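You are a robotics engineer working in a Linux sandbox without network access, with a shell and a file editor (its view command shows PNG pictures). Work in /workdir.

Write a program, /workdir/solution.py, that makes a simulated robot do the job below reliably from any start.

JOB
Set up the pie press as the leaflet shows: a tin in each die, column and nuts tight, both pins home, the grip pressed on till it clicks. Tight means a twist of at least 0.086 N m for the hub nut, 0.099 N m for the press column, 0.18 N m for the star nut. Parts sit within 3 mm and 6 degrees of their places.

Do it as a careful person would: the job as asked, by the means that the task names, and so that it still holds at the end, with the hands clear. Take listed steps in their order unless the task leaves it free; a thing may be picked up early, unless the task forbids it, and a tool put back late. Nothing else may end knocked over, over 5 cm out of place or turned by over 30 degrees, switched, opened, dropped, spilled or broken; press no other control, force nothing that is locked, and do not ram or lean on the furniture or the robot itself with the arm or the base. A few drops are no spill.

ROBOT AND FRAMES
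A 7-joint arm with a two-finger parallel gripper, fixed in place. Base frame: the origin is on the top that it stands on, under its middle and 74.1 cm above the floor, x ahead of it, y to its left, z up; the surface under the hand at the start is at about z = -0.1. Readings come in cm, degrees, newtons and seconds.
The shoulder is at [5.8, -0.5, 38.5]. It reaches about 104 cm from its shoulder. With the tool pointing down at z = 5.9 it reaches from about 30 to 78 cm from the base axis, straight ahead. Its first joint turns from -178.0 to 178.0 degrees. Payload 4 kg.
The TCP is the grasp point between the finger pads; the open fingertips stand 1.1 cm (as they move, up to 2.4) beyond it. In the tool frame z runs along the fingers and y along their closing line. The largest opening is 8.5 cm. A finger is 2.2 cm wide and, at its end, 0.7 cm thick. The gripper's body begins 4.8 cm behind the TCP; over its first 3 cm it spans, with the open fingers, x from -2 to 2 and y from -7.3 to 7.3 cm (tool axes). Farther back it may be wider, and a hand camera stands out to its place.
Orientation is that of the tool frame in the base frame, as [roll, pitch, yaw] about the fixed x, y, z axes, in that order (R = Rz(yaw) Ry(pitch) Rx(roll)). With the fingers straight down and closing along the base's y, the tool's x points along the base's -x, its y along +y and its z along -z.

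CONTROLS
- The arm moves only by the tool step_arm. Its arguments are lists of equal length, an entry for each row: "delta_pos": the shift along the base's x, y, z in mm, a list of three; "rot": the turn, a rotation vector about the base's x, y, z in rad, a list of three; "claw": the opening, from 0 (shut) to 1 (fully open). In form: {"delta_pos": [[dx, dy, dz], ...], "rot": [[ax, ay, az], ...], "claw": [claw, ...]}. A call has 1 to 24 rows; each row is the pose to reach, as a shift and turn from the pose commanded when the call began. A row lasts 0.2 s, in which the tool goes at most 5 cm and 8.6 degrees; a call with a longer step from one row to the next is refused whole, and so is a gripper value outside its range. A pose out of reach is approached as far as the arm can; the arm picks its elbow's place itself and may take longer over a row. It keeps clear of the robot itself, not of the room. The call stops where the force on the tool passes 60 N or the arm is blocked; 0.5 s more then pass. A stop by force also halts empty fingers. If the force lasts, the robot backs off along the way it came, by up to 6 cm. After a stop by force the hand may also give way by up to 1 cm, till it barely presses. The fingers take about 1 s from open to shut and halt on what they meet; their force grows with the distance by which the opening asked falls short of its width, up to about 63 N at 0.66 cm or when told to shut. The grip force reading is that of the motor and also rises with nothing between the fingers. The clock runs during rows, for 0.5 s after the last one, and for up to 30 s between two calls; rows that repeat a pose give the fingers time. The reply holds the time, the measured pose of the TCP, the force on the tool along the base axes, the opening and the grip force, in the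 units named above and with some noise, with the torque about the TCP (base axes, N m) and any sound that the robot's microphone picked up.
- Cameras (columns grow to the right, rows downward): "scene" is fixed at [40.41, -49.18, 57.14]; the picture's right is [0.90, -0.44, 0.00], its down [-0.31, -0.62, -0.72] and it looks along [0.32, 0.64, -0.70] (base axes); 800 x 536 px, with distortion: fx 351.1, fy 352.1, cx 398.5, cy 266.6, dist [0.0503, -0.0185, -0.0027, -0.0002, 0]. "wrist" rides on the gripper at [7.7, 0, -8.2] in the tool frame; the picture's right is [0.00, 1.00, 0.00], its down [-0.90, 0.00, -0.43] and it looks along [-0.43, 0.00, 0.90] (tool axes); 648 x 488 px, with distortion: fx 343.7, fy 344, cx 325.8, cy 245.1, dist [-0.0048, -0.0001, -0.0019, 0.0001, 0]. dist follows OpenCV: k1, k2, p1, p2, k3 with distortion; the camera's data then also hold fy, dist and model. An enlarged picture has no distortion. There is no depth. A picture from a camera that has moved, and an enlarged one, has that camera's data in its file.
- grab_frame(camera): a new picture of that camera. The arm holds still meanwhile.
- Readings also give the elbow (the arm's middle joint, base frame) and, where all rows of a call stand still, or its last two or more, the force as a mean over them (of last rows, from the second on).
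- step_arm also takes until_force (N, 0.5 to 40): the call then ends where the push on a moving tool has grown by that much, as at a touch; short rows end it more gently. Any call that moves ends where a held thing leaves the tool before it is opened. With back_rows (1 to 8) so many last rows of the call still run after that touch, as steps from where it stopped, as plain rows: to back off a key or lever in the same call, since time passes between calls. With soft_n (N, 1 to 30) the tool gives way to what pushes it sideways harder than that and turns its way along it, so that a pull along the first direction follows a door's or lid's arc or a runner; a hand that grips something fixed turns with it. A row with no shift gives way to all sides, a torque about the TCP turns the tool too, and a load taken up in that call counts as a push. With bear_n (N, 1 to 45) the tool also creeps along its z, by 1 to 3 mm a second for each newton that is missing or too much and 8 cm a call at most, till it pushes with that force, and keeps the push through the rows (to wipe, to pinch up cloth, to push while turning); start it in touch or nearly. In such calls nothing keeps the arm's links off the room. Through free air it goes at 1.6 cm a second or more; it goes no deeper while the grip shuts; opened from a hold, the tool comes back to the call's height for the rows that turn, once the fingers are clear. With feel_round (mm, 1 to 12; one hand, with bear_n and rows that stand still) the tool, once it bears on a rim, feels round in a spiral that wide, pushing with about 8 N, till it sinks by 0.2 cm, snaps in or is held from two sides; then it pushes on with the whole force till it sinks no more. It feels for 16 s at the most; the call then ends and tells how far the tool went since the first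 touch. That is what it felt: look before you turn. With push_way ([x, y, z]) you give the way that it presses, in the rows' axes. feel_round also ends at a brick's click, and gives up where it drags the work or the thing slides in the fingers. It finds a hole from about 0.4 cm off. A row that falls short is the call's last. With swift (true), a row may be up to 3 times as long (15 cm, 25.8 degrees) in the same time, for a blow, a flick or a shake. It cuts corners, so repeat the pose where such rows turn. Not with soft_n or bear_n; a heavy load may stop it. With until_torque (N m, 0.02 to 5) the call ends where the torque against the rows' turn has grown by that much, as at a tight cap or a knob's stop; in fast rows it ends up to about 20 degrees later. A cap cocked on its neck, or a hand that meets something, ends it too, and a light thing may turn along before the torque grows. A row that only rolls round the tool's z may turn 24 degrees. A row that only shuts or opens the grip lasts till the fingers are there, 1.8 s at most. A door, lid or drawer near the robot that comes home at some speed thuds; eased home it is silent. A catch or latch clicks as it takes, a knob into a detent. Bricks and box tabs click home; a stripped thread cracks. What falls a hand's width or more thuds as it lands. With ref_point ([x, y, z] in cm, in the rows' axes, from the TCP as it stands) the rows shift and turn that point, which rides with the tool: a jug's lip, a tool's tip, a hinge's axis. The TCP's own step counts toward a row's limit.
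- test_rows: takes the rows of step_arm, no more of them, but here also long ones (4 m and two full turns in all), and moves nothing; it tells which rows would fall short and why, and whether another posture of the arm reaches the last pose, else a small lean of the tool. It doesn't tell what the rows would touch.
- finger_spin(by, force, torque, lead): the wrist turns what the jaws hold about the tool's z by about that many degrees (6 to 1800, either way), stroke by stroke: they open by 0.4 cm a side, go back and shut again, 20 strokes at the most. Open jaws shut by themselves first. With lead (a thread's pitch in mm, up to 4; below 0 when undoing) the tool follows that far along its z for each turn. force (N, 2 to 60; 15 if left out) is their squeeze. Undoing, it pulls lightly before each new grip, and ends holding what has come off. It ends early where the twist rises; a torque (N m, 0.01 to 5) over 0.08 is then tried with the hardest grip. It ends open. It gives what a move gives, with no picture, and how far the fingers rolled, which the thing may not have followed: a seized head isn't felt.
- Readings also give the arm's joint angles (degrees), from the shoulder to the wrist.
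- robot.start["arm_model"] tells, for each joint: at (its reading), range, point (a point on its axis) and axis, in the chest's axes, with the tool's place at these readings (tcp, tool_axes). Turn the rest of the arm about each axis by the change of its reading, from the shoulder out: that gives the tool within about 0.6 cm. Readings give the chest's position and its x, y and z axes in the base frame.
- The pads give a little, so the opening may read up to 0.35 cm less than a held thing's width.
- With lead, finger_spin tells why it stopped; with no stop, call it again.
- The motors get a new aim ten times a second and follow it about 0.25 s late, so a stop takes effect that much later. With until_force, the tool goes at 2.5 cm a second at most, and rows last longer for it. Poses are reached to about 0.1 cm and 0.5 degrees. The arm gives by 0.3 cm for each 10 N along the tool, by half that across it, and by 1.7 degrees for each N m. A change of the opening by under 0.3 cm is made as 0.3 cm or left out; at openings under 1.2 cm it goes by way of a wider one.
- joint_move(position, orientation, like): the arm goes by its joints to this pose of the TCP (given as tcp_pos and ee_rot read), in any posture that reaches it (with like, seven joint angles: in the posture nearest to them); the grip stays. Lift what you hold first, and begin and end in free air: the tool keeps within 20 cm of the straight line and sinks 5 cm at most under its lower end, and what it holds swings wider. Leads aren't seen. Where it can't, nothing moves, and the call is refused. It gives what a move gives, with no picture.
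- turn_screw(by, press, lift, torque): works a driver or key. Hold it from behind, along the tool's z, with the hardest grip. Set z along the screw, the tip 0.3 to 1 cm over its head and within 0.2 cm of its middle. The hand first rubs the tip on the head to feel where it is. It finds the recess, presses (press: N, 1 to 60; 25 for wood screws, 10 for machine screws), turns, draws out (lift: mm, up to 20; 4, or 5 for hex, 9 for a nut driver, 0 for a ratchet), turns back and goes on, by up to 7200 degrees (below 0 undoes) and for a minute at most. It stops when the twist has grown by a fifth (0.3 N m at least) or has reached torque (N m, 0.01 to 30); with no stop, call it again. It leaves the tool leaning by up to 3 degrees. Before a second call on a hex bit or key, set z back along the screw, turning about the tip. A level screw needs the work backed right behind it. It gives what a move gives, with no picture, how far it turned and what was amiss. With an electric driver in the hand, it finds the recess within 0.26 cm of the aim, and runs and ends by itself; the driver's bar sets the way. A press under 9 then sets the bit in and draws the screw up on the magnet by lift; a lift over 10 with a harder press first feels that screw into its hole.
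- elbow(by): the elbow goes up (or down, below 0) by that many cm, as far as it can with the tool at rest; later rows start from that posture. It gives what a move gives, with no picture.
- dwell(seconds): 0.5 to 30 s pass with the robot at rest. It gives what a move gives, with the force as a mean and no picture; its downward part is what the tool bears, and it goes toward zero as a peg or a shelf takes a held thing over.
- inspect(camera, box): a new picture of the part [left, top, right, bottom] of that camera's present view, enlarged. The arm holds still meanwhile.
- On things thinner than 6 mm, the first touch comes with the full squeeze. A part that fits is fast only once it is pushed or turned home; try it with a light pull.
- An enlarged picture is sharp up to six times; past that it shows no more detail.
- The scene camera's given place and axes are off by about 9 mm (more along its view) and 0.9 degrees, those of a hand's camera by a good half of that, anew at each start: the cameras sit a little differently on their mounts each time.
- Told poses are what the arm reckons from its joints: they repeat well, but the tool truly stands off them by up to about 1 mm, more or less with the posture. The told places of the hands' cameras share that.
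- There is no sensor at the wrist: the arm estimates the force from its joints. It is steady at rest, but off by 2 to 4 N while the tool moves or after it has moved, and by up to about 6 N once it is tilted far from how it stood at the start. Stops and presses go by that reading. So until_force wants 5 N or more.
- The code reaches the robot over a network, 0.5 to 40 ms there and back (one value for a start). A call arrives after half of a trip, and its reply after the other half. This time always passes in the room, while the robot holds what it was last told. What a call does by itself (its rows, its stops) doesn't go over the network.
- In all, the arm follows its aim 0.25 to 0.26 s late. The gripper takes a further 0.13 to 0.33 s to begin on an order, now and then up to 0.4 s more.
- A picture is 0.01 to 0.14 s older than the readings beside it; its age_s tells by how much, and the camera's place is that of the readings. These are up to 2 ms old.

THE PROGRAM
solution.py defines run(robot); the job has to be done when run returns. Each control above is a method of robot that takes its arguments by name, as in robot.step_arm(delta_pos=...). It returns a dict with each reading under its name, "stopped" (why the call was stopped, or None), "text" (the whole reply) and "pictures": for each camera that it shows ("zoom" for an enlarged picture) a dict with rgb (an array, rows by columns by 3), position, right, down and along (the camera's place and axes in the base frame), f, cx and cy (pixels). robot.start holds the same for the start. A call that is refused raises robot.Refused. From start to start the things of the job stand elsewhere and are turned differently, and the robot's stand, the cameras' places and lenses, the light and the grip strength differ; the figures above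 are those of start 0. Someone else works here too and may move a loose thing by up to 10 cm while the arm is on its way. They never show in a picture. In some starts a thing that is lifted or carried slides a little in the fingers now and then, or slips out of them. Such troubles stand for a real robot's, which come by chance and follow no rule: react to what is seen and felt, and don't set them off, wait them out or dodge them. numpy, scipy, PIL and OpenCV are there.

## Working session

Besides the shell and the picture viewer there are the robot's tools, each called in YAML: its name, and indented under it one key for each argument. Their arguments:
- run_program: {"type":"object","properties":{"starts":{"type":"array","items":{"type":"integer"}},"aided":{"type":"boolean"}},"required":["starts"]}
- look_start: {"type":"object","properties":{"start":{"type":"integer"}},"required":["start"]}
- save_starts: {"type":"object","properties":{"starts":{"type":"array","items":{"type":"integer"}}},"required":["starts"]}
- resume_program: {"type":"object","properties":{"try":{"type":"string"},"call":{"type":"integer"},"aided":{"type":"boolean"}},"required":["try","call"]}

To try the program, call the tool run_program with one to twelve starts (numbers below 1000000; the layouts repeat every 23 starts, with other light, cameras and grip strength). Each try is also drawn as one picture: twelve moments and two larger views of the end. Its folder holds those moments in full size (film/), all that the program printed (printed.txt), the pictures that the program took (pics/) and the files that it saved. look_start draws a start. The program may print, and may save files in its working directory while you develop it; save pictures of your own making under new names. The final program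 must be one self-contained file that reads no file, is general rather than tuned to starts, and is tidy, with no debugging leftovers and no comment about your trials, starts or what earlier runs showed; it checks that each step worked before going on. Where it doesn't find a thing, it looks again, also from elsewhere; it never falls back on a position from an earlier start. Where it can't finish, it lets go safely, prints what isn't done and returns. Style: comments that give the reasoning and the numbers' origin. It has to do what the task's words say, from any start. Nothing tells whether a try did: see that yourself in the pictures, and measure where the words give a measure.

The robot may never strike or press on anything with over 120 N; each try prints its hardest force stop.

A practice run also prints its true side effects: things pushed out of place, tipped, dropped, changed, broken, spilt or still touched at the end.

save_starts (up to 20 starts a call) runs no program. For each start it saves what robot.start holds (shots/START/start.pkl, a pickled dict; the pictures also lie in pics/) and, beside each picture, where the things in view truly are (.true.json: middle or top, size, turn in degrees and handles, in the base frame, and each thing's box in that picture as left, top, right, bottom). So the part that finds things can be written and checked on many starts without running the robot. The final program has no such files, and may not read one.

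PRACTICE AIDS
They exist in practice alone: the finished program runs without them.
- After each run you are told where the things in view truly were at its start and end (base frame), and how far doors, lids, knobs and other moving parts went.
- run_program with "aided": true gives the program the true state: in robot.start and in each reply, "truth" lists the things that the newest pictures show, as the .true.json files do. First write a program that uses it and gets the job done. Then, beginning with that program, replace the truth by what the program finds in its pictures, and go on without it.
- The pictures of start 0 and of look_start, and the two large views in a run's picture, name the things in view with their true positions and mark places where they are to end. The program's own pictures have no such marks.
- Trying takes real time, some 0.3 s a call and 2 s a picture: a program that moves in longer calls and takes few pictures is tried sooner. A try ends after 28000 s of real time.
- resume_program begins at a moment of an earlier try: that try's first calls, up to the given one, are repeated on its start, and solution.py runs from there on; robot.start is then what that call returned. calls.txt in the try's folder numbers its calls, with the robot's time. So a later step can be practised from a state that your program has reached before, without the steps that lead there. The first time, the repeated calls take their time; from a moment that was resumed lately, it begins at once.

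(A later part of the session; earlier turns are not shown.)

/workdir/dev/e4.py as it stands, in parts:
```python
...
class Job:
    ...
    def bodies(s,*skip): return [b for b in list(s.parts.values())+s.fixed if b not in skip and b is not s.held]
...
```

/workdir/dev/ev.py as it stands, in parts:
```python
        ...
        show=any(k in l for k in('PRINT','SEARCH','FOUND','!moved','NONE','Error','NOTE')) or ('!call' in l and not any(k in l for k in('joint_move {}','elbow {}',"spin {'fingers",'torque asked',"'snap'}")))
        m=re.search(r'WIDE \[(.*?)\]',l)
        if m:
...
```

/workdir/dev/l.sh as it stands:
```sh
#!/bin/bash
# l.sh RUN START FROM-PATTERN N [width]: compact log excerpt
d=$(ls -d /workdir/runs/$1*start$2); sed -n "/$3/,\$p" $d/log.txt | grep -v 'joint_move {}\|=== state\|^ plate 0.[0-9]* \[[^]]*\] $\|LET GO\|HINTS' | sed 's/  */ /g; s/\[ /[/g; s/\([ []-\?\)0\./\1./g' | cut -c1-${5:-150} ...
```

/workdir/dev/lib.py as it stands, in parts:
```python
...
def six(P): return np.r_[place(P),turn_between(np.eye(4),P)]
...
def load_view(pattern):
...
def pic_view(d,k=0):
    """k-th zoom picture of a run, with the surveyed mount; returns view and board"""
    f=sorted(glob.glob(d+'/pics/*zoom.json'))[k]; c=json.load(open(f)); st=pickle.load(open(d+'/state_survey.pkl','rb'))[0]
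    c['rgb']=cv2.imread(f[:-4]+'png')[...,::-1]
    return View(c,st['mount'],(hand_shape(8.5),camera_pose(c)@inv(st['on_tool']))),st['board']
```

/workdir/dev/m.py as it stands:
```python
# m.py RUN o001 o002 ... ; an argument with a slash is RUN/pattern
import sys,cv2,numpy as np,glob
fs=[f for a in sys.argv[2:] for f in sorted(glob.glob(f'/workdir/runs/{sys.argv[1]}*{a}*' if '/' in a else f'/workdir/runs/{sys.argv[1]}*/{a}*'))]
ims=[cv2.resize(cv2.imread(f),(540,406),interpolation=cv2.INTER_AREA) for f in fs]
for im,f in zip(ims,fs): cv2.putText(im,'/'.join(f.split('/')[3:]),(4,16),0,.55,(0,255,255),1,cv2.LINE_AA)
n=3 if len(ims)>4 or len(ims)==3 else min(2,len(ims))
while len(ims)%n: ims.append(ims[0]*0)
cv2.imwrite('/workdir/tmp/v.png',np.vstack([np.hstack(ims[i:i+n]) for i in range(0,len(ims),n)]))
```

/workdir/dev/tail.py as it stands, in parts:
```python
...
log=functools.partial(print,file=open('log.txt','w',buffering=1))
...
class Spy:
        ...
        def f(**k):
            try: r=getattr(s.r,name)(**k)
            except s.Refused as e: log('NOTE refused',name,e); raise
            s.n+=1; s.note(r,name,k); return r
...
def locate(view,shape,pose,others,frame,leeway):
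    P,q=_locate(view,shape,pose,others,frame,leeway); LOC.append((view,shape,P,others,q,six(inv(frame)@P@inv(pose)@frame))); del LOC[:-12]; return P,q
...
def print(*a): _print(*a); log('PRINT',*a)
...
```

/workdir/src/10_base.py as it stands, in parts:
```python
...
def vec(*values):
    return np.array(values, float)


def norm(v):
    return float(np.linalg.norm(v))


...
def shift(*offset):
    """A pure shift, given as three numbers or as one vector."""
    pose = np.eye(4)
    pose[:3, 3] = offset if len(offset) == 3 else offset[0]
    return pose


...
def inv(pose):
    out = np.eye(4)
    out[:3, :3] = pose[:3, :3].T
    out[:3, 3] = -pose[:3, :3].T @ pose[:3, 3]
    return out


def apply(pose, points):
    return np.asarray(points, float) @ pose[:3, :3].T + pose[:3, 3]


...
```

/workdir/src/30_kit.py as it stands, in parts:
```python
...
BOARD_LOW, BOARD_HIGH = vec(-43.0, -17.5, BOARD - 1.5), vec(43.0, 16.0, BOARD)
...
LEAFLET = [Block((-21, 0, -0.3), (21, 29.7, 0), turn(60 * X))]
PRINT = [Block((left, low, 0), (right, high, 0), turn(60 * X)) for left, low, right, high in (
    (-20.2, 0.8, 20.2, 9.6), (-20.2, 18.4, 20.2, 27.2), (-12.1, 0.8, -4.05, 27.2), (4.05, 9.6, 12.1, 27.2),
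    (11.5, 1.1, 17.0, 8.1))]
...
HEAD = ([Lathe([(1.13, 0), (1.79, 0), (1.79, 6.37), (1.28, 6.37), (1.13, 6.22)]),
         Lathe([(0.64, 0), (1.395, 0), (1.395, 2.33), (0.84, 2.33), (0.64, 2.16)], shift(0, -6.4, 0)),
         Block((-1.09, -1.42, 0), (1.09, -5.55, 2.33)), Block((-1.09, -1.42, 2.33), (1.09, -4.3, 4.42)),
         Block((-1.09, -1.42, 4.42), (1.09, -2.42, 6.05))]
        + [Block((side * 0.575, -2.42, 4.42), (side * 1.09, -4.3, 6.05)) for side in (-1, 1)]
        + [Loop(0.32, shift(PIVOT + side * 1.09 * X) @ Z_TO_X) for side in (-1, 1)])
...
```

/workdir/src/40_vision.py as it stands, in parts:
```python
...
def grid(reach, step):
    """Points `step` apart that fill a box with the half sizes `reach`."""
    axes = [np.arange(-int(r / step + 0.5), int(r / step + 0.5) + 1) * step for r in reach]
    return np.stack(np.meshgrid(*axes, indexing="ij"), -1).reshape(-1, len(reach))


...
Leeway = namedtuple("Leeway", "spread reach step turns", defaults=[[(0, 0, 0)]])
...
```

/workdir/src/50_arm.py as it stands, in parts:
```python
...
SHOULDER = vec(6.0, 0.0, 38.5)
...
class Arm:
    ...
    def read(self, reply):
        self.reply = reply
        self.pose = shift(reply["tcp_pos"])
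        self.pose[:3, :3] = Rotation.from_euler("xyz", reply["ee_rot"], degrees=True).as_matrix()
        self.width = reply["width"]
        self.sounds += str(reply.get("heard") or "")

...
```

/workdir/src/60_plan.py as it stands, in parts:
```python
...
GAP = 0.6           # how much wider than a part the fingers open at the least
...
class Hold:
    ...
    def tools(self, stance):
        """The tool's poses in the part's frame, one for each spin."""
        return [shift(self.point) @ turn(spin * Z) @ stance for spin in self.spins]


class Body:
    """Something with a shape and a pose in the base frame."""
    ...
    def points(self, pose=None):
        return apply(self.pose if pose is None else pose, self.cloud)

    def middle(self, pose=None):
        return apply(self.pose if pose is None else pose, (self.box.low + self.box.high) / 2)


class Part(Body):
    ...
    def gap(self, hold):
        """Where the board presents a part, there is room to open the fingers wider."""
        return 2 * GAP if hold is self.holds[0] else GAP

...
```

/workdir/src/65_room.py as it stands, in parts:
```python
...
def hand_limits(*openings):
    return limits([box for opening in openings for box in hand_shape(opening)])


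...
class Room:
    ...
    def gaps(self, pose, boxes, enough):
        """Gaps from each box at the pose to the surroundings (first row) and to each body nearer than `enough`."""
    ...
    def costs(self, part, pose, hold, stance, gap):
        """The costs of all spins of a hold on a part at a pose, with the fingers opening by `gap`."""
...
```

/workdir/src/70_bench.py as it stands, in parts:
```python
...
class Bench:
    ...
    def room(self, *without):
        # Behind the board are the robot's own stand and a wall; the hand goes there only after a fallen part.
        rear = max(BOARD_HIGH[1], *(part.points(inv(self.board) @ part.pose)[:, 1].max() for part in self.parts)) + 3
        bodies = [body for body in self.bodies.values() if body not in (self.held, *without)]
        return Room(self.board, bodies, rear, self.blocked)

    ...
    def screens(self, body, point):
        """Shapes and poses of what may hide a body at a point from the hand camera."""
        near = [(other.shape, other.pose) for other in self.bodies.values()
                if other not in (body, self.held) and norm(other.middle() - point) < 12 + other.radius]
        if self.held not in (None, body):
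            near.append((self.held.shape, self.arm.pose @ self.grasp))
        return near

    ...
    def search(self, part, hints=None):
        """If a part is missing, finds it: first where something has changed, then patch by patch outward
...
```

```bash
cd /workdir && dev/l.sh 030 142 'drop index' 60| grep 'FOUND\|drag\|take' | head -4; dev/l.sh 030 147 'drop index' 90 | grep -v '^ *[gx][0-9]' | head -22; dev/l.sh 030 143 'drop lever' 50 | grep -v '^ *[gx][0-9]\|head' | head -14;  dev/l.sh 030 146 'drop lever' 120 | grep -v '^ *[gx][0-9]\|head\|!moved\|SEARCH\|^ s.*tin\|visit' | head -24; ls runs/030_start142/o*x* | tail -1
```

```text
 FOUND index pin [29.67 -5.57 -.25] ax[1. .03 -.01] T[-14.07 .54 .56] tilt 180 yaw 59.0
NOTE drag index pin [29.67 -5.57 -.25] ax[1. .03 -.01] call 468
NOTE drag index pin [29.67 -5.57 -.25] ax[1. .03 -.01] call 482
NOTE drag index pin [29.67 -5.57 -.25] ax[1. .03 -.01] call 500
NOTE injected drop index pin row 3
 !call 385 step_arm {'heard': 'thud'} [24.5, 55.0, 34.6, 83.4, -35.6, 52.9, 68.3] [37.8, 13.79, 62.29]
PRINT Setback at the index pin: the index pin is not in the fingers.
 !moved 394 index pin [66.68 -54.46 -76.49] 90 -150.0
SEARCH index pin call 396 lost [4.93 -4.95 5.92] ax[-. . 1.]
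NOTE injected drop lever row 5
PRINT Setback at the lever: the lever is not in the fingers.
 !moved 1112 press lever [11.64 3.59 -1.26] 90 -124.0
SEARCH lever call 1114 lost [4.23 3.74 15.64] ax[. . 1.]
 FOUND lever [11.64 3.58 -1.27] ax[1. .02 -. ] T[. .01 .01] tilt 90 yaw -124.0
 visit grip
 s236 grip [.79, .82] [.17 -.02 . . -. .11] 
 visit tin 4
 s237 tin 4 [.8, .68] [.05 . . . . .59] T[.05 .01 -.09] tilt 1 yaw 82.0
NOTE move over lever [11.64 3.58 -1.27] ax[1. .02 -. ] -> [37.5 -9. -1.27] ax[1. -.09 . ]
take lever hold 13 lean 0 twist 42 cost 15.4 load .69 call 1125
 s239 lever [.7, .73] [.06 -.02 . -. -. .27] T[.06 .03 .01] tilt 90 yaw -124.0
PRINT Setback at the lever: the lever is not in the fingers.
SEARCH lever call 1142 lost [11.61 3.56 -1.26] ax[1. .03 -. ]
NOTE injected drop lever row 2
PRINT Setback at the lever: the lever is not in the fingers.
 FOUND lever [10.34 2.13 -1.41] ax[-.98 -.02 .21] T[.02 -.08 .11] tilt 90 yaw -8.0
 s196 grip [.71, .81] [.25 .21 . -. -. 1.96] WIDE [.23 .18 -.12 .89 1.28 1.86] 
 s197 grip [.78, .85] [.2 .1 . -. . 1.74] WIDE [.21 .14 -.22 4.11 .92 1.45] 
 s198 grip [.8, .89] [.15 .24 . . -. 2. ] WIDE [.18 .21 -.07 -.25 -.36 2.03] 
 FOUND grip [22.56 -.52 -.09] ax[.03 -1. -. ] 
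NOTE drag lever [10.34 2.13 -1.41] ax[-.98 -.02 .21] call 918
 !call 925 step_arm {'out of reach, approached as far as the arm can': 'row 23 (row 23: joint 6, 7 at its end (1 is at the shoulder); short by .4 cm a
NOTE unwind 18 [-24 75 -114 89 -96 -117 175]
 !call 926 step_arm {'out of reach, approached as far as the arm can': 'row 1 (row 1: joint 6, 7 at its end (1 is at the shoulder); short by 1.2 cm an
 FOUND lever [10.54 1.76 -1.42] ax[-.99 -.01 .17] T[.02 -.06 .12] tilt 90 yaw -127.0
NOTE drag lever [10.54 1.76 -1.42] ax[-.99 -.01 .17] call 940
 !call 946 step_arm {'out of reach, approached as far as the arm can': 'row 23 (row 23: joint 6, 7 at its end (1 is at the shoulder); short by .3 cm a
NOTE unwind 18 [-24 75 -114 89 -96 -117 175]
 !call 947 step_arm {'out of reach, approached as far as the arm can': 'row 1 (row 1: joint 6, 7 at its end (1 is at the shoulder); short by 1.2 cm an
 FOUND lever [10.47 1.74 -1.37] ax[-.98 -.02 .2 ] T[.1 -.04 .06] tilt 90 yaw 45.0
NOTE drag lever [10.47 1.74 -1.37] ax[-.98 -.02 .2 ] call 961
 !call 967 step_arm {'out of reach, approached as far as the arm can': 'row 23 (row 23: joint 6, 7 at its end (1 is at the shoulder); short by .4 cm a
NOTE unwind 18 [-24 75 -114 89 -96 -117 175]
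 !call 968 step_arm {'out of reach, approached as far as the arm can': 'row 1 (row 1: joint 6, 7 at its end (1 is at the shoulder); short by 1.2 cm an
 FOUND lever [10.49 1.7 -1.37] ax[.98 .02 -.2 ] T[.01 -.07 .06] tilt 90 yaw -127.0
NOTE drag lever [10.49 1.7 -1.37] ax[.98 .02 -.2 ] call 982
 !call 988 step_arm {'out of reach, approached as far as the arm can': 'row 23 (row 23: joint 6, 7 at its end (1 is at the shoulder); short by .3 cm a
runs/030_start142/o095_xindexpin.jpg
```

```bash
cd /workdir && for s in 136 138 139 141 143 144 145 146 147; do grep 'NOTE drag\|FOUND\|PRINT' runs/030_start$s/log.txt | grep -A1 'NOTE drag' | grep -v '^--' | sed 's/  */ /g; s/\[ /[/g; s/\([ []-\?\)0\./\1./g; s/ T\[.*//; s/NOTE drag//; s/ ax\[[^]]*\]//' | tr '\n' ' ' | sed 's/FOUND [a-z ]*/->/g; s/call [0-9]*//g; s/PRINT Setback at the [a-z ]*: the//g' | cut -c1-600; echo " <$s"; done; python3 dev/m.py 030 143/o239 146/o199 140/o120 138/o075 144/o036 136/o040
```

```text
 <136
 washer [-11.68 3.04 -1.67]   fingers can't get at the washer.  washer [-11.68 3.04 -1.67]   fingers can't get at the washer.  washer [-11.68 3.04 -1.67]   fingers can't get at the washer.  washer [-11.68 3.04 -1.67]   fingers can't get at the washer.  washer [-11.68 3.04 -1.67]  PRINT Stopped: the fingers can't get at the washer. Not fitted: washer, turntable, hub nut, index pin, die 1, die 2, die 3, die 4, tin 1, tin 2, tin 3, tin 4, punch, head, lever, star nut, pivot pin, grip. 
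 <138
 lever [8.87 2.71 .82]   ->[12.74 1.18 -1.27]  grip [11.11 -4.17 -.62]   ->[11.59 -4.31 -.57]   grip [11.59 -4.31 -.57]   ->[12.35 -4.52 -.57]  
 <139
 <141
 column [2.05 26.98 -1.78]   ->[1.94 27.49 -1.82]   column [1.94 27.49 -1.82]   ->[1.91 27.11 -1.82]   column [1.91 27.11 -1.82]   ->[1.86 27.52 -2.31]   column [1.86 27.52 -2.31]   ->[1.94 27.32 -1.91]   column [1.94 27.32 -1.91]   ->[1.94 27.41 -2.09]   column [1.94 27.41 -2.09]   ->[1.98 27.33 -1.91]   column [1.98 27.33 -1.91]   ->[1.98 27.31 -1.87]   column [1.98 27.31 -1.87]   column can't be taken as it lies.  column [1.95 27.35 -2. ]   ->[2. 27.29 -1.91]   column [2. 27.29 -1.91]   ->[1.91 27.15 -1.61]   column [1.91 27.15 -1.61]   ->[2.38 25.59 -2.05]  
 <143
 washer [-2.53 .64 .12]   fingers can't get at the washer.  washer [-2.53 .64 .12]   fingers can't get at the washer.  washer [-2.53 .64 .12]   fingers can't get at the washer.  washer [-2.53 .64 .12]   fingers can't get at the washer.  washer [-2.53 .64 .12]   fingers can't get at the washer.  washer [-2.53 .64 .12]  PRINT Stopped: the fingers can't get at the washer. Not fitted: washer, turntable, hub nut, index pin, die 1, die 2, die 3, die 4, tin 1, tin 2, tin 3, tin 4, punch, head, lever, star nut, pivot pin, grip. 
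 <144
 tin 3 [-.76 -5.59 3.34]  PRINT Setback at the tin 3: the tin 3 is caught on all sides.  tin 3 [-.76 -5.59 3.34]  PRINT Setback at the tin 3: the tin 3 is caught on all sides.  tin 3 [-.76 -5.59 3.34]  PRINT Setback at the tin 3: the tin 3 is caught on all sides.  tin 3 [-.76 -5.59 3.34]  PRINT Setback at the tin 3: the tin 3 is caught on all sides.  tin 3 [-.76 -5.59 3.34]  PRINT Setback at the tin 3: the tin 3 is caught on all sides.  tin 3 [-.76 -5.59 3.34]  PRINT Setback at the tin 3: the tin 3 is caught on all sides.  tin 3 [-.76 -5.59 3.34]  PRINT Stopped: the tin 3 is caught on all side
 <145
 lever [10.34 2.13 -1.41]   ->[10.54 1.76 -1.42]  lever [10.54 1.76 -1.42]   ->[10.47 1.74 -1.37]  lever [10.47 1.74 -1.37]   ->[10.49 1.7 -1.37]  lever [10.49 1.7 -1.37]   ->[10.72 1.34 -1.6 ]  lever [10.72 1.34 -1.6 ]   ->[11.2 .39 -1.69]  lever [11.2 .39 -1.69]   ->[12.61 -2.08 -1.27] 
 <146
 index pin [12.08 1.41 -.97]   fingers can't get at the index pin.  index pin [12.08 1.41 -.97]   fingers can't get at the index pin.  index pin [12.08 1.41 -.97]   fingers can't get at the index pin.  index pin [12.08 1.41 -.97]   fingers can't get at the index pin.  index pin [12.08 1.41 -.97]  PRINT Stopped: the fingers can't get at the index pin. Not fitted: index pin, die 1, die 2, die 3, die 4, tin 1, tin 2, tin 3, tin 4, punch, head, lever, star nut, pivot pin, grip. 
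 <147
```

View /workdir/tmp/v.png

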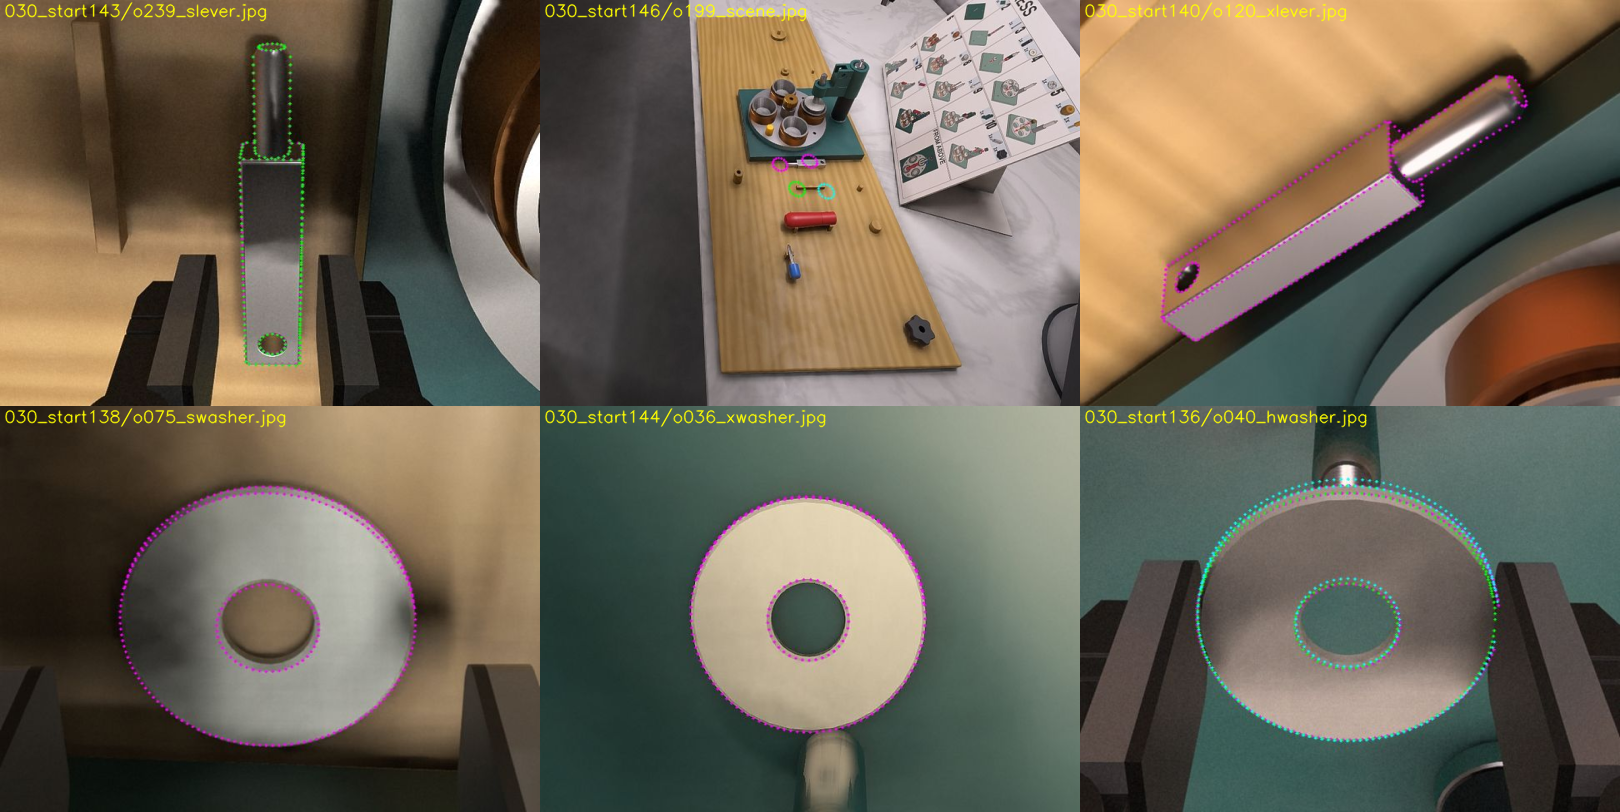

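```bash
cd /workdir && dev/l.sh 030 141 'drop pivot' 70 | grep -v '^ *[gx][0-9]\|SEARCH\|gripped' | head -22; dev/l.sh 030 145 'drop lever' 40 | grep -v '^ *[gx][0-9]' | grep 'tin 3' | head -7; ls runs/030_start144/v*scene* | tail -1;  ls runs/030_start145/v*scene* | tail -1; cat > tmp/a5.py <<'E'
exec(open('/workdir/dev/lib.py').read())
def last(s,name):
    v,_,j=load_view(sorted(glob.glob(f'/workdir/runs/030*{s}/v*scene*'))[-1][14:]); return j,j.bodies[name]
if __name__=='__main__':
  j,p=last(144,'washer'); room=j.room(p); print(six(inv(j.board)@p.pose))
  for h in p.holds: print(room.costs(p,p.pose,h,h.stances[0],p.gap(h)).min(),room.costs(p,p.seat@shift(.85*Z),h,h.stances[0],GAP).min())
  h=p.holds[1]; print([round(float(room.gaps(p.pose@t,hand_limits(4,4.6),2).min()),2) for t in h.tools(h.stances[0])])
  j,p=last(145,'tin 3'); room=j.room(p); print(six(inv(j.board)@p.pose))
  for h in p.holds: print([(round(room.costs(p,p.pose,h,s,p.gap(h)).min(),1),round(room.costs(p,p.seat@shift(.65*Z),h,s,GAP).min(),1)) for s in h.stances[:7]])
E
python3 tmp/a5.py | sed 's/np.float64//g'
```

```text
NOTE injected drop pivot pin row 10
PRINT Setback at the pivot pin: the pivot pin is not in the fingers.
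 !moved 767 pivot pin [12.05 8.26 -.98] 90 52.0
 FOUND pivot pin [12.12 8.28 -1.02] ax[.98 .19 .02] T[-.06 -.01 .03] tilt 90 yaw 52.0
 visit tin 3
 s171 tin 3 [.75, .86] [-.04 .03 . . . 3.72] WIDE [-.03 .05 .09 -.13 -.14 -2.21] T[-.02 -. -.1 ] tilt 0 yaw 105.0
take pivot pin hold 0 lean 1 twist -34 cost 6.4 load .62 call 775
 s172 pivot pin [.89] [.03 .06 -. -. . .31] T[-.08 .05 .03] tilt 90 yaw 52.0
 h173 pivot pin [.85] [.04 -.04 .01 -. .16 -.08] T[-.01 .04 -.02] tilt 90 yaw 53.0
 h174 pivot pin [.91] [.01 .01 . -. .22 -.02] T[.03 .04 .09] tilt 93 yaw -108.0
 s175 head [.45] [-.02 -.08 -.03 -. . 1.28] T[.07 .03 .05] tilt 1 yaw 130.0
 head at [-.18 11.77 7.02 .72 1.56 .08] board yaw 131.3
 push [-.04 -.04 1.29] STOP dF [-1.12 -1.4 1.57] 1.52 67.5 call 788
 h176 pivot pin [.89] [-.02 -.01 . -. .13 -. ] T[.02 .02 .02] tilt 93 yaw -113.0
 h177 pivot pin [.92] [.01 -.01 . -. .1 -.03] T[-.01 -. .02] tilt 92 yaw -115.0
 s178 head [.46] [.07 .01 -.01 . -. -3.57] T[.05 .01 .06] tilt 1 yaw 127.0
 head at [-.12 11.78 7.01 .67 1.58 -3.49] board yaw 131.3
 push [-.01 .04 1.22] STOP dF [-.98 -1.24 .5 ] 1.52 67.0 call 795
 h179 pivot pin [.88] [.04 .06 -. . .01 .02] T[.07 .02 -.02] tilt 92 yaw -120.0
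 h180 pivot pin [.92] [-.02 -.03 .01 -. .12 -.03] T[-.01 .1 .01] tilt 93 yaw -114.0
 s181 head [.46] [-.04 -.01 .02 . . .36] T[.06 .02 .04] tilt 1 yaw 127.0
 head at [-.15 11.77 7.03 .67 1.58 -3.13] board yaw 131.3
 visit tin 3
 s188 tin 3 [.28, .37] [.33 -.03 . . . .01] NONE [.18 .01 .05 2.55 7.47 .89] T[-.82 . .79] tilt 70 yaw 63.0
 s189 tin 3 [.29, .36] [-.03 -.23 . . . -.19] NONE [.03 -.13 .09 6.44 4.51 .65] T[-.82 . .79] tilt 70 yaw 63.0
 s190 tin 3 [.31, .39] [.32 -.2 . . . -.01] NONE [.23 -.11 .3 4.64 5.73 -2.05] T[-.82 . .79] tilt 70 yaw 63.0
SEARCH tin 3 call 899 lost [.01 -5.4 2.73] ax[. . 1.]
 FOUND tin 3 [-.76 -5.59 3.34] ax[.93 .12 .35] T[-.05 .19 .18] tilt 70 yaw 63.0
PRINT Setback at the lever: the tin 3 is out of its place.
runs/030_start144/v041_scene.pkl
runs/030_start145/v200_scene.pkl
[ -2.53   0.64  -0.06  -0.71  -1.62 -47.18]
inf 0.759965378757436
inf 0.03274630713606863
[0.0, -0.01, -0.02, -0.03, -0.04, -0.05, -0.04, -0.05, -0.24, -0.56, -0.64, -0.64, -0.62, -0.62, -0.61, -0.62, -0.35, -0.0, 0.0, -0.01, -0.02, -0.03, -0.04, -0.05, -0.04, -0.05, -0.24, -0.56, -0.64, -0.64, -0.62, -0.62, -0.61, -0.62, -0.35, -0.0]
[  -1.76   -5.72    2.95  -98.72   -6.52 -142.88]
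[((inf), (0.7))]
[((inf), (0.0)), ((inf), (1.4)), ((inf), (1.4)), ((inf), (3.1)), ((inf), (3.6)), ((inf), (5.1)), ((inf), (5.6))]
[((inf), (inf)), ((inf), (inf))]
```

```bash
cd /workdir && dev/l.sh 030 141 'drop head' 200 | grep 'head \[\|head at\|PRINT\|shifted' | head -14; python3 dev/m.py 030 141/o175 141/o178 145/o188
```

```text
PRINT Setback at the head: the head is not in the fingers.
 !moved 495 press head [11.01 7.98 .92] 68 110.0
 FOUND head [10.96 8.03 .93] ax[-.91 .19 .36] T[.05 -.05 -.01] tilt 68 yaw 110.0
 s109 head [.7, .75] [-. -.02 . -. -. .25] T[.06 -.07 -.01] tilt 68 yaw 110.0
 h110 head [.58, .65, .65, .65] [. -.07 .05 -.11 -.22 .24] WIDE [.01 -.09 .03 -.09 -1.17 .75] T[.03 -.16 .03] tilt 68 yaw 109.0
 h111 head [.74, .75, .75] [.02 .04 -. .06 .5 -.07] T[-.02 -.05 -.02] tilt 1 yaw 131.0
 h112 head [.67, .71, .79, .79] [-.02 -.02 .03 -.09 .42 .09] WIDE [. -.01 .08 -.42 .05 -.16] T[.04 -.06 .02] tilt 0 yaw 131.0
 s113 head [.69, .79] [-. .02 -.01 -.24 .18 -.6 ] WIDE [-.02 .04 .02 -1.64 -.49 .15] T[-.06 -.03 .02] tilt 1 yaw 131.0
 s114 head [.66] [-.1 .01 .01 -. -. .52] T[. -.04 .01] tilt 1 yaw 131.0
 head at [-.15 11.84 7.07 .72 1.55 .68] board yaw 131.3
PRINT Setback at the lever: the lever is not in the fingers.
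 s121 head [.65] [-. -.02 -. . -. -.02] T[.01 -.02 .01] tilt 1 yaw 131.0
 head at [-.15 11.82 7.06 .72 1.55 .66] board yaw 131.3
PRINT Setback at the lever: the lever sits askew.
```

View /workdir/tmp/v.png

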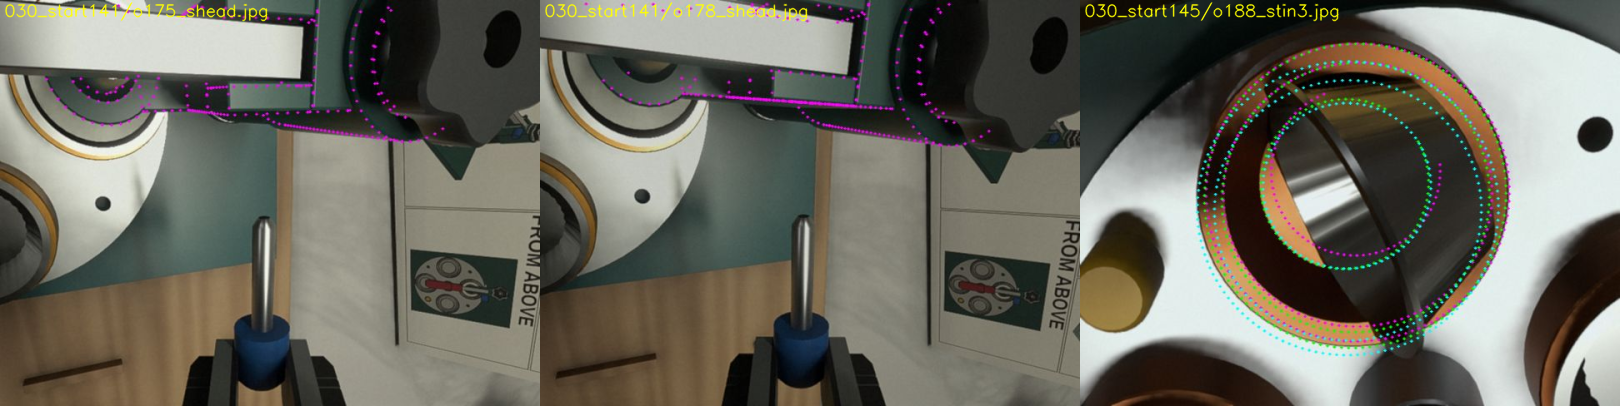

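```bash
cd /workdir && for d in runs/027* runs/030*139; do sed -n '/take pivot pin/,/state pivotpin/p' $d/log.txt | grep 'take\|head \[\|push' | sed 's/  */ /g; s/\[ /[/g; s/\([ []-\?\)0\./\1./g; s/ cost.*//; s/ T\[.*tilt/ t/; s/ dF.*//; s/ s[0-9]* head//; s/take pivot pin//; s/\] \[[^]]*\]/]/; s/ yaw.*//' | tr '\n' ' ' | cut -c1-220; echo; done; cat > tmp/a6.py <<'E'
exec(open('/workdir/dev/lib.py').read())
for pat in ['030*141/v175*','030*141/v178*','030*141/v114*']+[f[14:] for f in sorted(glob.glob('/workdir/runs/027*12[45]/v*shead*'))]:
    v,P,j=load_view(pat); h=j.bodies['head']; o=[]
    for tilt in (0,1.0):
        F=h.pose@shift(3*Z); Q,q=locate(v,HEAD,h.pose,j.screens(h,h.middle()),F,Leeway((0.08,0.08,0.03,tilt,tilt,4),(0.1,0.1,0),0.1,grid((0,0,9),1.5))); o+=[round(q,2),six(inv(j.press)@Q)]
    print(pat[-18:],*o)
E
python3 tmp/a6.py | sed 's/  */ /g'
```

```text
 hold 0 lean 0 twist -75  [.5] t 1  push [.02 .02 .08]  [.56] t 1 

 hold 0 lean 0 twist -75  [.59] t 1  push [-.05 -.04 .06]  [.59] t 1 

 hold 0 lean 0 twist -74  [.62] t 1  push [-.08 -.03 .08]  [.6] t 1 

 hold 0 lean 0 twist -74  [.6] t 1  push [-.07 .02 .09]  [.48] t 1 

 hold 0 lean 0 twist -73  [.53] t 1  push [. . .09]  [.62] t 1 

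 hold 0 lean 0 twist -76  [.55] t 1  push [-.03 -.06 .08]  [.51] t 1 

 hold 0 lean 0 twist -75  [.62] t 1  push [-.06 -. .09]  [.52] t 1 

 hold 0 lean 0 twist -74  [.47] t 1  push [. -.02 .06]  [.57] t 1 

 hold 0 lean 0 twist -75  [.48] t 1  push [.02 -.05 .03]  [.56] t 1 

 hold 0 lean 0 twist -75  [.64] t 1  push [-.05 -. .03]  [.55] t 1 


 hold 0 lean 0 twist -75  [.57] t 1  push [.03 -.04 .08]  [.56] t 1 

 hold 0 lean 0 twist -74  hold 1 lean 10 twist 65  [.88] t 1  push [.03 . .07]  [.62] t 1 

030*141/v175* 0.46 [-0.18 11.77 7.02 0.72 1.56 0.08] 0.57 [-0.02 11.76 6.99 0.49 0.08 -0.89]
030*141/v178* 0.47 [-0.12 11.78 7.01 0.67 1.58 -3.49] 0.48 [-0.11 11.76 6.99 0.45 1.54 -3.52]
030*141/v114* 0.66 [-0.15 11.84 7.07 0.72 1.55 0.67] 0.77 [ 0. 11.83 7.05 0.58 0.07 -0.28]
124/v088_shead.pkl 0.75 [31.09 10.89 -1.76 0. 0. -0.09] 0.75 [31.1 10.89 -1.75 0.04 -0.1 -0.15]
124/v092_shead.pkl 0.77 [ 0.02 11.81 7.05 0. 0. 0. ] 0.78 [ 0.01 11.8 7.05 -0.01 0.1 0.05]
124/v093_shead.pkl 0.78 [ 0.01 11.81 7.04 0.01 0.05 -0.03] 0.78 [ 0. 11.81 7.04 -0.01 0.12 0.06]
124/v109_shead.pkl 0.5 [ 0.02 11.72 7.02 0.01 0.05 -2.97] 0.51 [ 0.04 11.72 7.02 -0.06 -0.35 -2.91]
124/v111_shead.pkl 0.56 [-0. 11.77 7.01 0.01 0.05 -3.36] 0.62 [-0.01 11.82 7.05 0.63 0.44 -3.51]
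124/v113_shead.pkl 0.63 [ 0.03 11.79 6.95 0.01 0.05 -3.51] 0.64 [ 0.03 11.82 6.99 0.52 0.05 -3.52]
124/v114_shead.pkl 0.6 [ 0.04 11.82 6.92 0.01 0.05 0.04] 0.6 [ 0.05 11.84 6.94 0.26 -0.14 0.05]
124/v121_shead.pkl 0.67 [ 0.01 11.86 6.9 0.01 0.05 0.01] 0.68 [ 0.01 11.88 6.93 0.38 0.02 0.02]
125/v088_shead.pkl 0.74 [30.99 10.99 -1.78 0. 0. -0.04] 0.74 [31. 10.98 -1.77 -0.01 -0.08 -0.07]
125/v092_shead.pkl 0.71 [-0. 11.71 7. 0. 0. 0.1 ] 0.75 [ 0.02 11.75 7.02 0.58 -0.22 0.02]
125/v093_shead.pkl 0.76 [ 0.02 11.74 7. 0.2 -0.11 0.06] 0.77 [ 0.02 11.75 7.02 0.48 -0.18 0.03]
125/v108_shead.pkl 0.59 [-0. 11.82 6.95 0.2 -0.12 1.38] 0.62 [-0.04 11.83 6.97 0.33 0.27 1.57]
125/v110_shead.pkl 0.59 [ 0.01 11.78 6.97 0.2 -0.11 -0.59] 0.63 [-0.01 11.8 7. 0.54 0.03 -0.56]
125/v112_shead.pkl 0.65 [ 0.02 11.78 6.93 0.2 -0.11 -0.41] 0.65 [ 0.04 11.8 6.96 0.44 -0.36 -0.45]
125/v119_shead.pkl 0.61 [ 0.01 11.8 6.9 0.2 -0.11 0.02] 0.6 [ 0.02 11.82 6.93 0.46 -0.24 -0.04]
```

```bash
cd /workdir && cat > dev/q.py <<'E'
# lowest accepted match per kind of routine measurement:  q.py GLOB
import sys,glob,re,collections,numpy as np
Q=collections.defaultdict(list)
for d in sorted(glob.glob(f'/workdir/runs/{sys.argv[1]}')):
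    for blk in re.split(r'=== state .*\n',open(d+'/log.txt').read()):
        if 'PRINT S' in blk or 'HINTS' in blk: continue
        m=re.search(r'take (.*?) hold',blk); step=m[1].rstrip(' 1234') if m else '-'; n=collections.Counter()
        for k,name,qs in re.findall(r'^ ([hs])\d+ (.*?) (\[.*?\])',blk,re.M):
            name=name.rstrip(' 1234'); n[k,name]+=1; qs=eval(qs); Q[step,k,name,min(n[k,name],3)].append(max(q-.06*i for i,q in enumerate(qs)))
for k,v in Q.items():
    if min(v)<.6: print(*k,len(v),np.sort(v)[:5].round(2),'med',np.median(v).round(2))
E
python3 dev/q.py '02[678]*'
```

```text
sleeve h sleeve 3 31 [0.59 0.63 0.65 0.68 0.69] med 0.75
sleeve s sleeve 2 31 [0.57 0.71 0.75 0.77 0.8 ] med 0.86
turntable h turntable 1 31 [0.53 0.83 0.84 0.84 0.85] med 0.89
turntable h turntable 2 31 [0.5  0.86 0.87 0.89 0.9 ] med 0.91
turntable h turntable 3 31 [0.58 0.9  0.91 0.91 0.91] med 0.92
hub nut s hub nut 1 31 [0.58 0.6  0.6  0.6  0.61] med 0.62
hub nut h hub nut 1 31 [0.58 0.6  0.61 0.61 0.61] med 0.63
hub nut h hub nut 2 31 [0.59 0.6  0.6  0.6  0.6 ] med 0.62
hub nut h hub nut 3 31 [0.58 0.6  0.6  0.61 0.61] med 0.64
hub nut s hub nut 2 31 [0.58 0.6  0.61 0.62 0.62] med 0.63
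die s die 1 111 [0.08 0.09 0.11 0.12 0.14] med 0.81
tin s tin 1 105 [0.15 0.19 0.23 0.23 0.71] med 0.85
punch h punch 2 23 [0.55 0.57 0.58 0.61 0.62] med 0.66
lever h lever 1 24 [0.58 0.6  0.67 0.69 0.7 ] med 0.75
pivot pin s head 1 11 [0.47 0.48 0.5  0.53 0.55] med 0.57
pivot pin s head 2 11 [0.48 0.51 0.52 0.55 0.56] med 0.56
grip s head 3 11 [0.56 0.62 0.62 0.63 0.63] med 0.63
```

```bash
cd /workdir && cat > tmp/a7.py <<'E'
exec(open('/workdir/dev/lib.py').read()); import re,collections
R=collections.defaultdict(list)
for d in sorted(glob.glob('/workdir/runs/027*')):
    v,B=pic_view(d); g=B@shift(0,24,BOARD_LOW[2]); Lf=Body('l',LEAFLET,locate(v,LEAFLET+PRINT,g,[],g,Leeway((12,12,0,0,0,20),(12,6,0),0.5,grid((0,0,24),1.5)))[0]).points()
    for l in open(d+'/log.txt'):
        if l.startswith('take'): name=l[5:l.index(' hold')]+l[l.index(' hold')+5:][:2]
        if l.startswith((' gripped',' offer')):
            q=np.radians([float(x) for x in re.findall(r'\[(.*?)\]',l)[-1].split()]); e=SHOULDER+42.1*vec(np.sin(q[1])*np.cos(q[0]),np.sin(q[1])*np.sin(q[0]),np.cos(q[1]))
            R[name+l[:3]].append((72-apply(inv(B),e)[0],np.linalg.norm(Lf-e,axis=1).min()-6.5))
print({k:np.min(v,0).round().tolist() for k,v in R.items() if np.min(v)<25})
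E
python3 tmp/a7.py
```

```text
{'washer 0 gr': [60.0, 24.0], 'turntable 0 gr': [52.0, 15.0], 'turntable 0 of': [21.0, 29.0], 'die 3 0 gr': [54.0, 10.0], 'die 3 0 of': [25.0, 26.0], 'die 4 0 gr': [59.0, 14.0], 'die 4 0 of': [20.0, 15.0], 'tin 3 0 gr': [21.0, 48.0], 'tin 4 0 gr': [23.0, 48.0], 'punch 0 gr': [24.0, 50.0], 'pivot pin 0 gr': [19.0, 48.0]}
```

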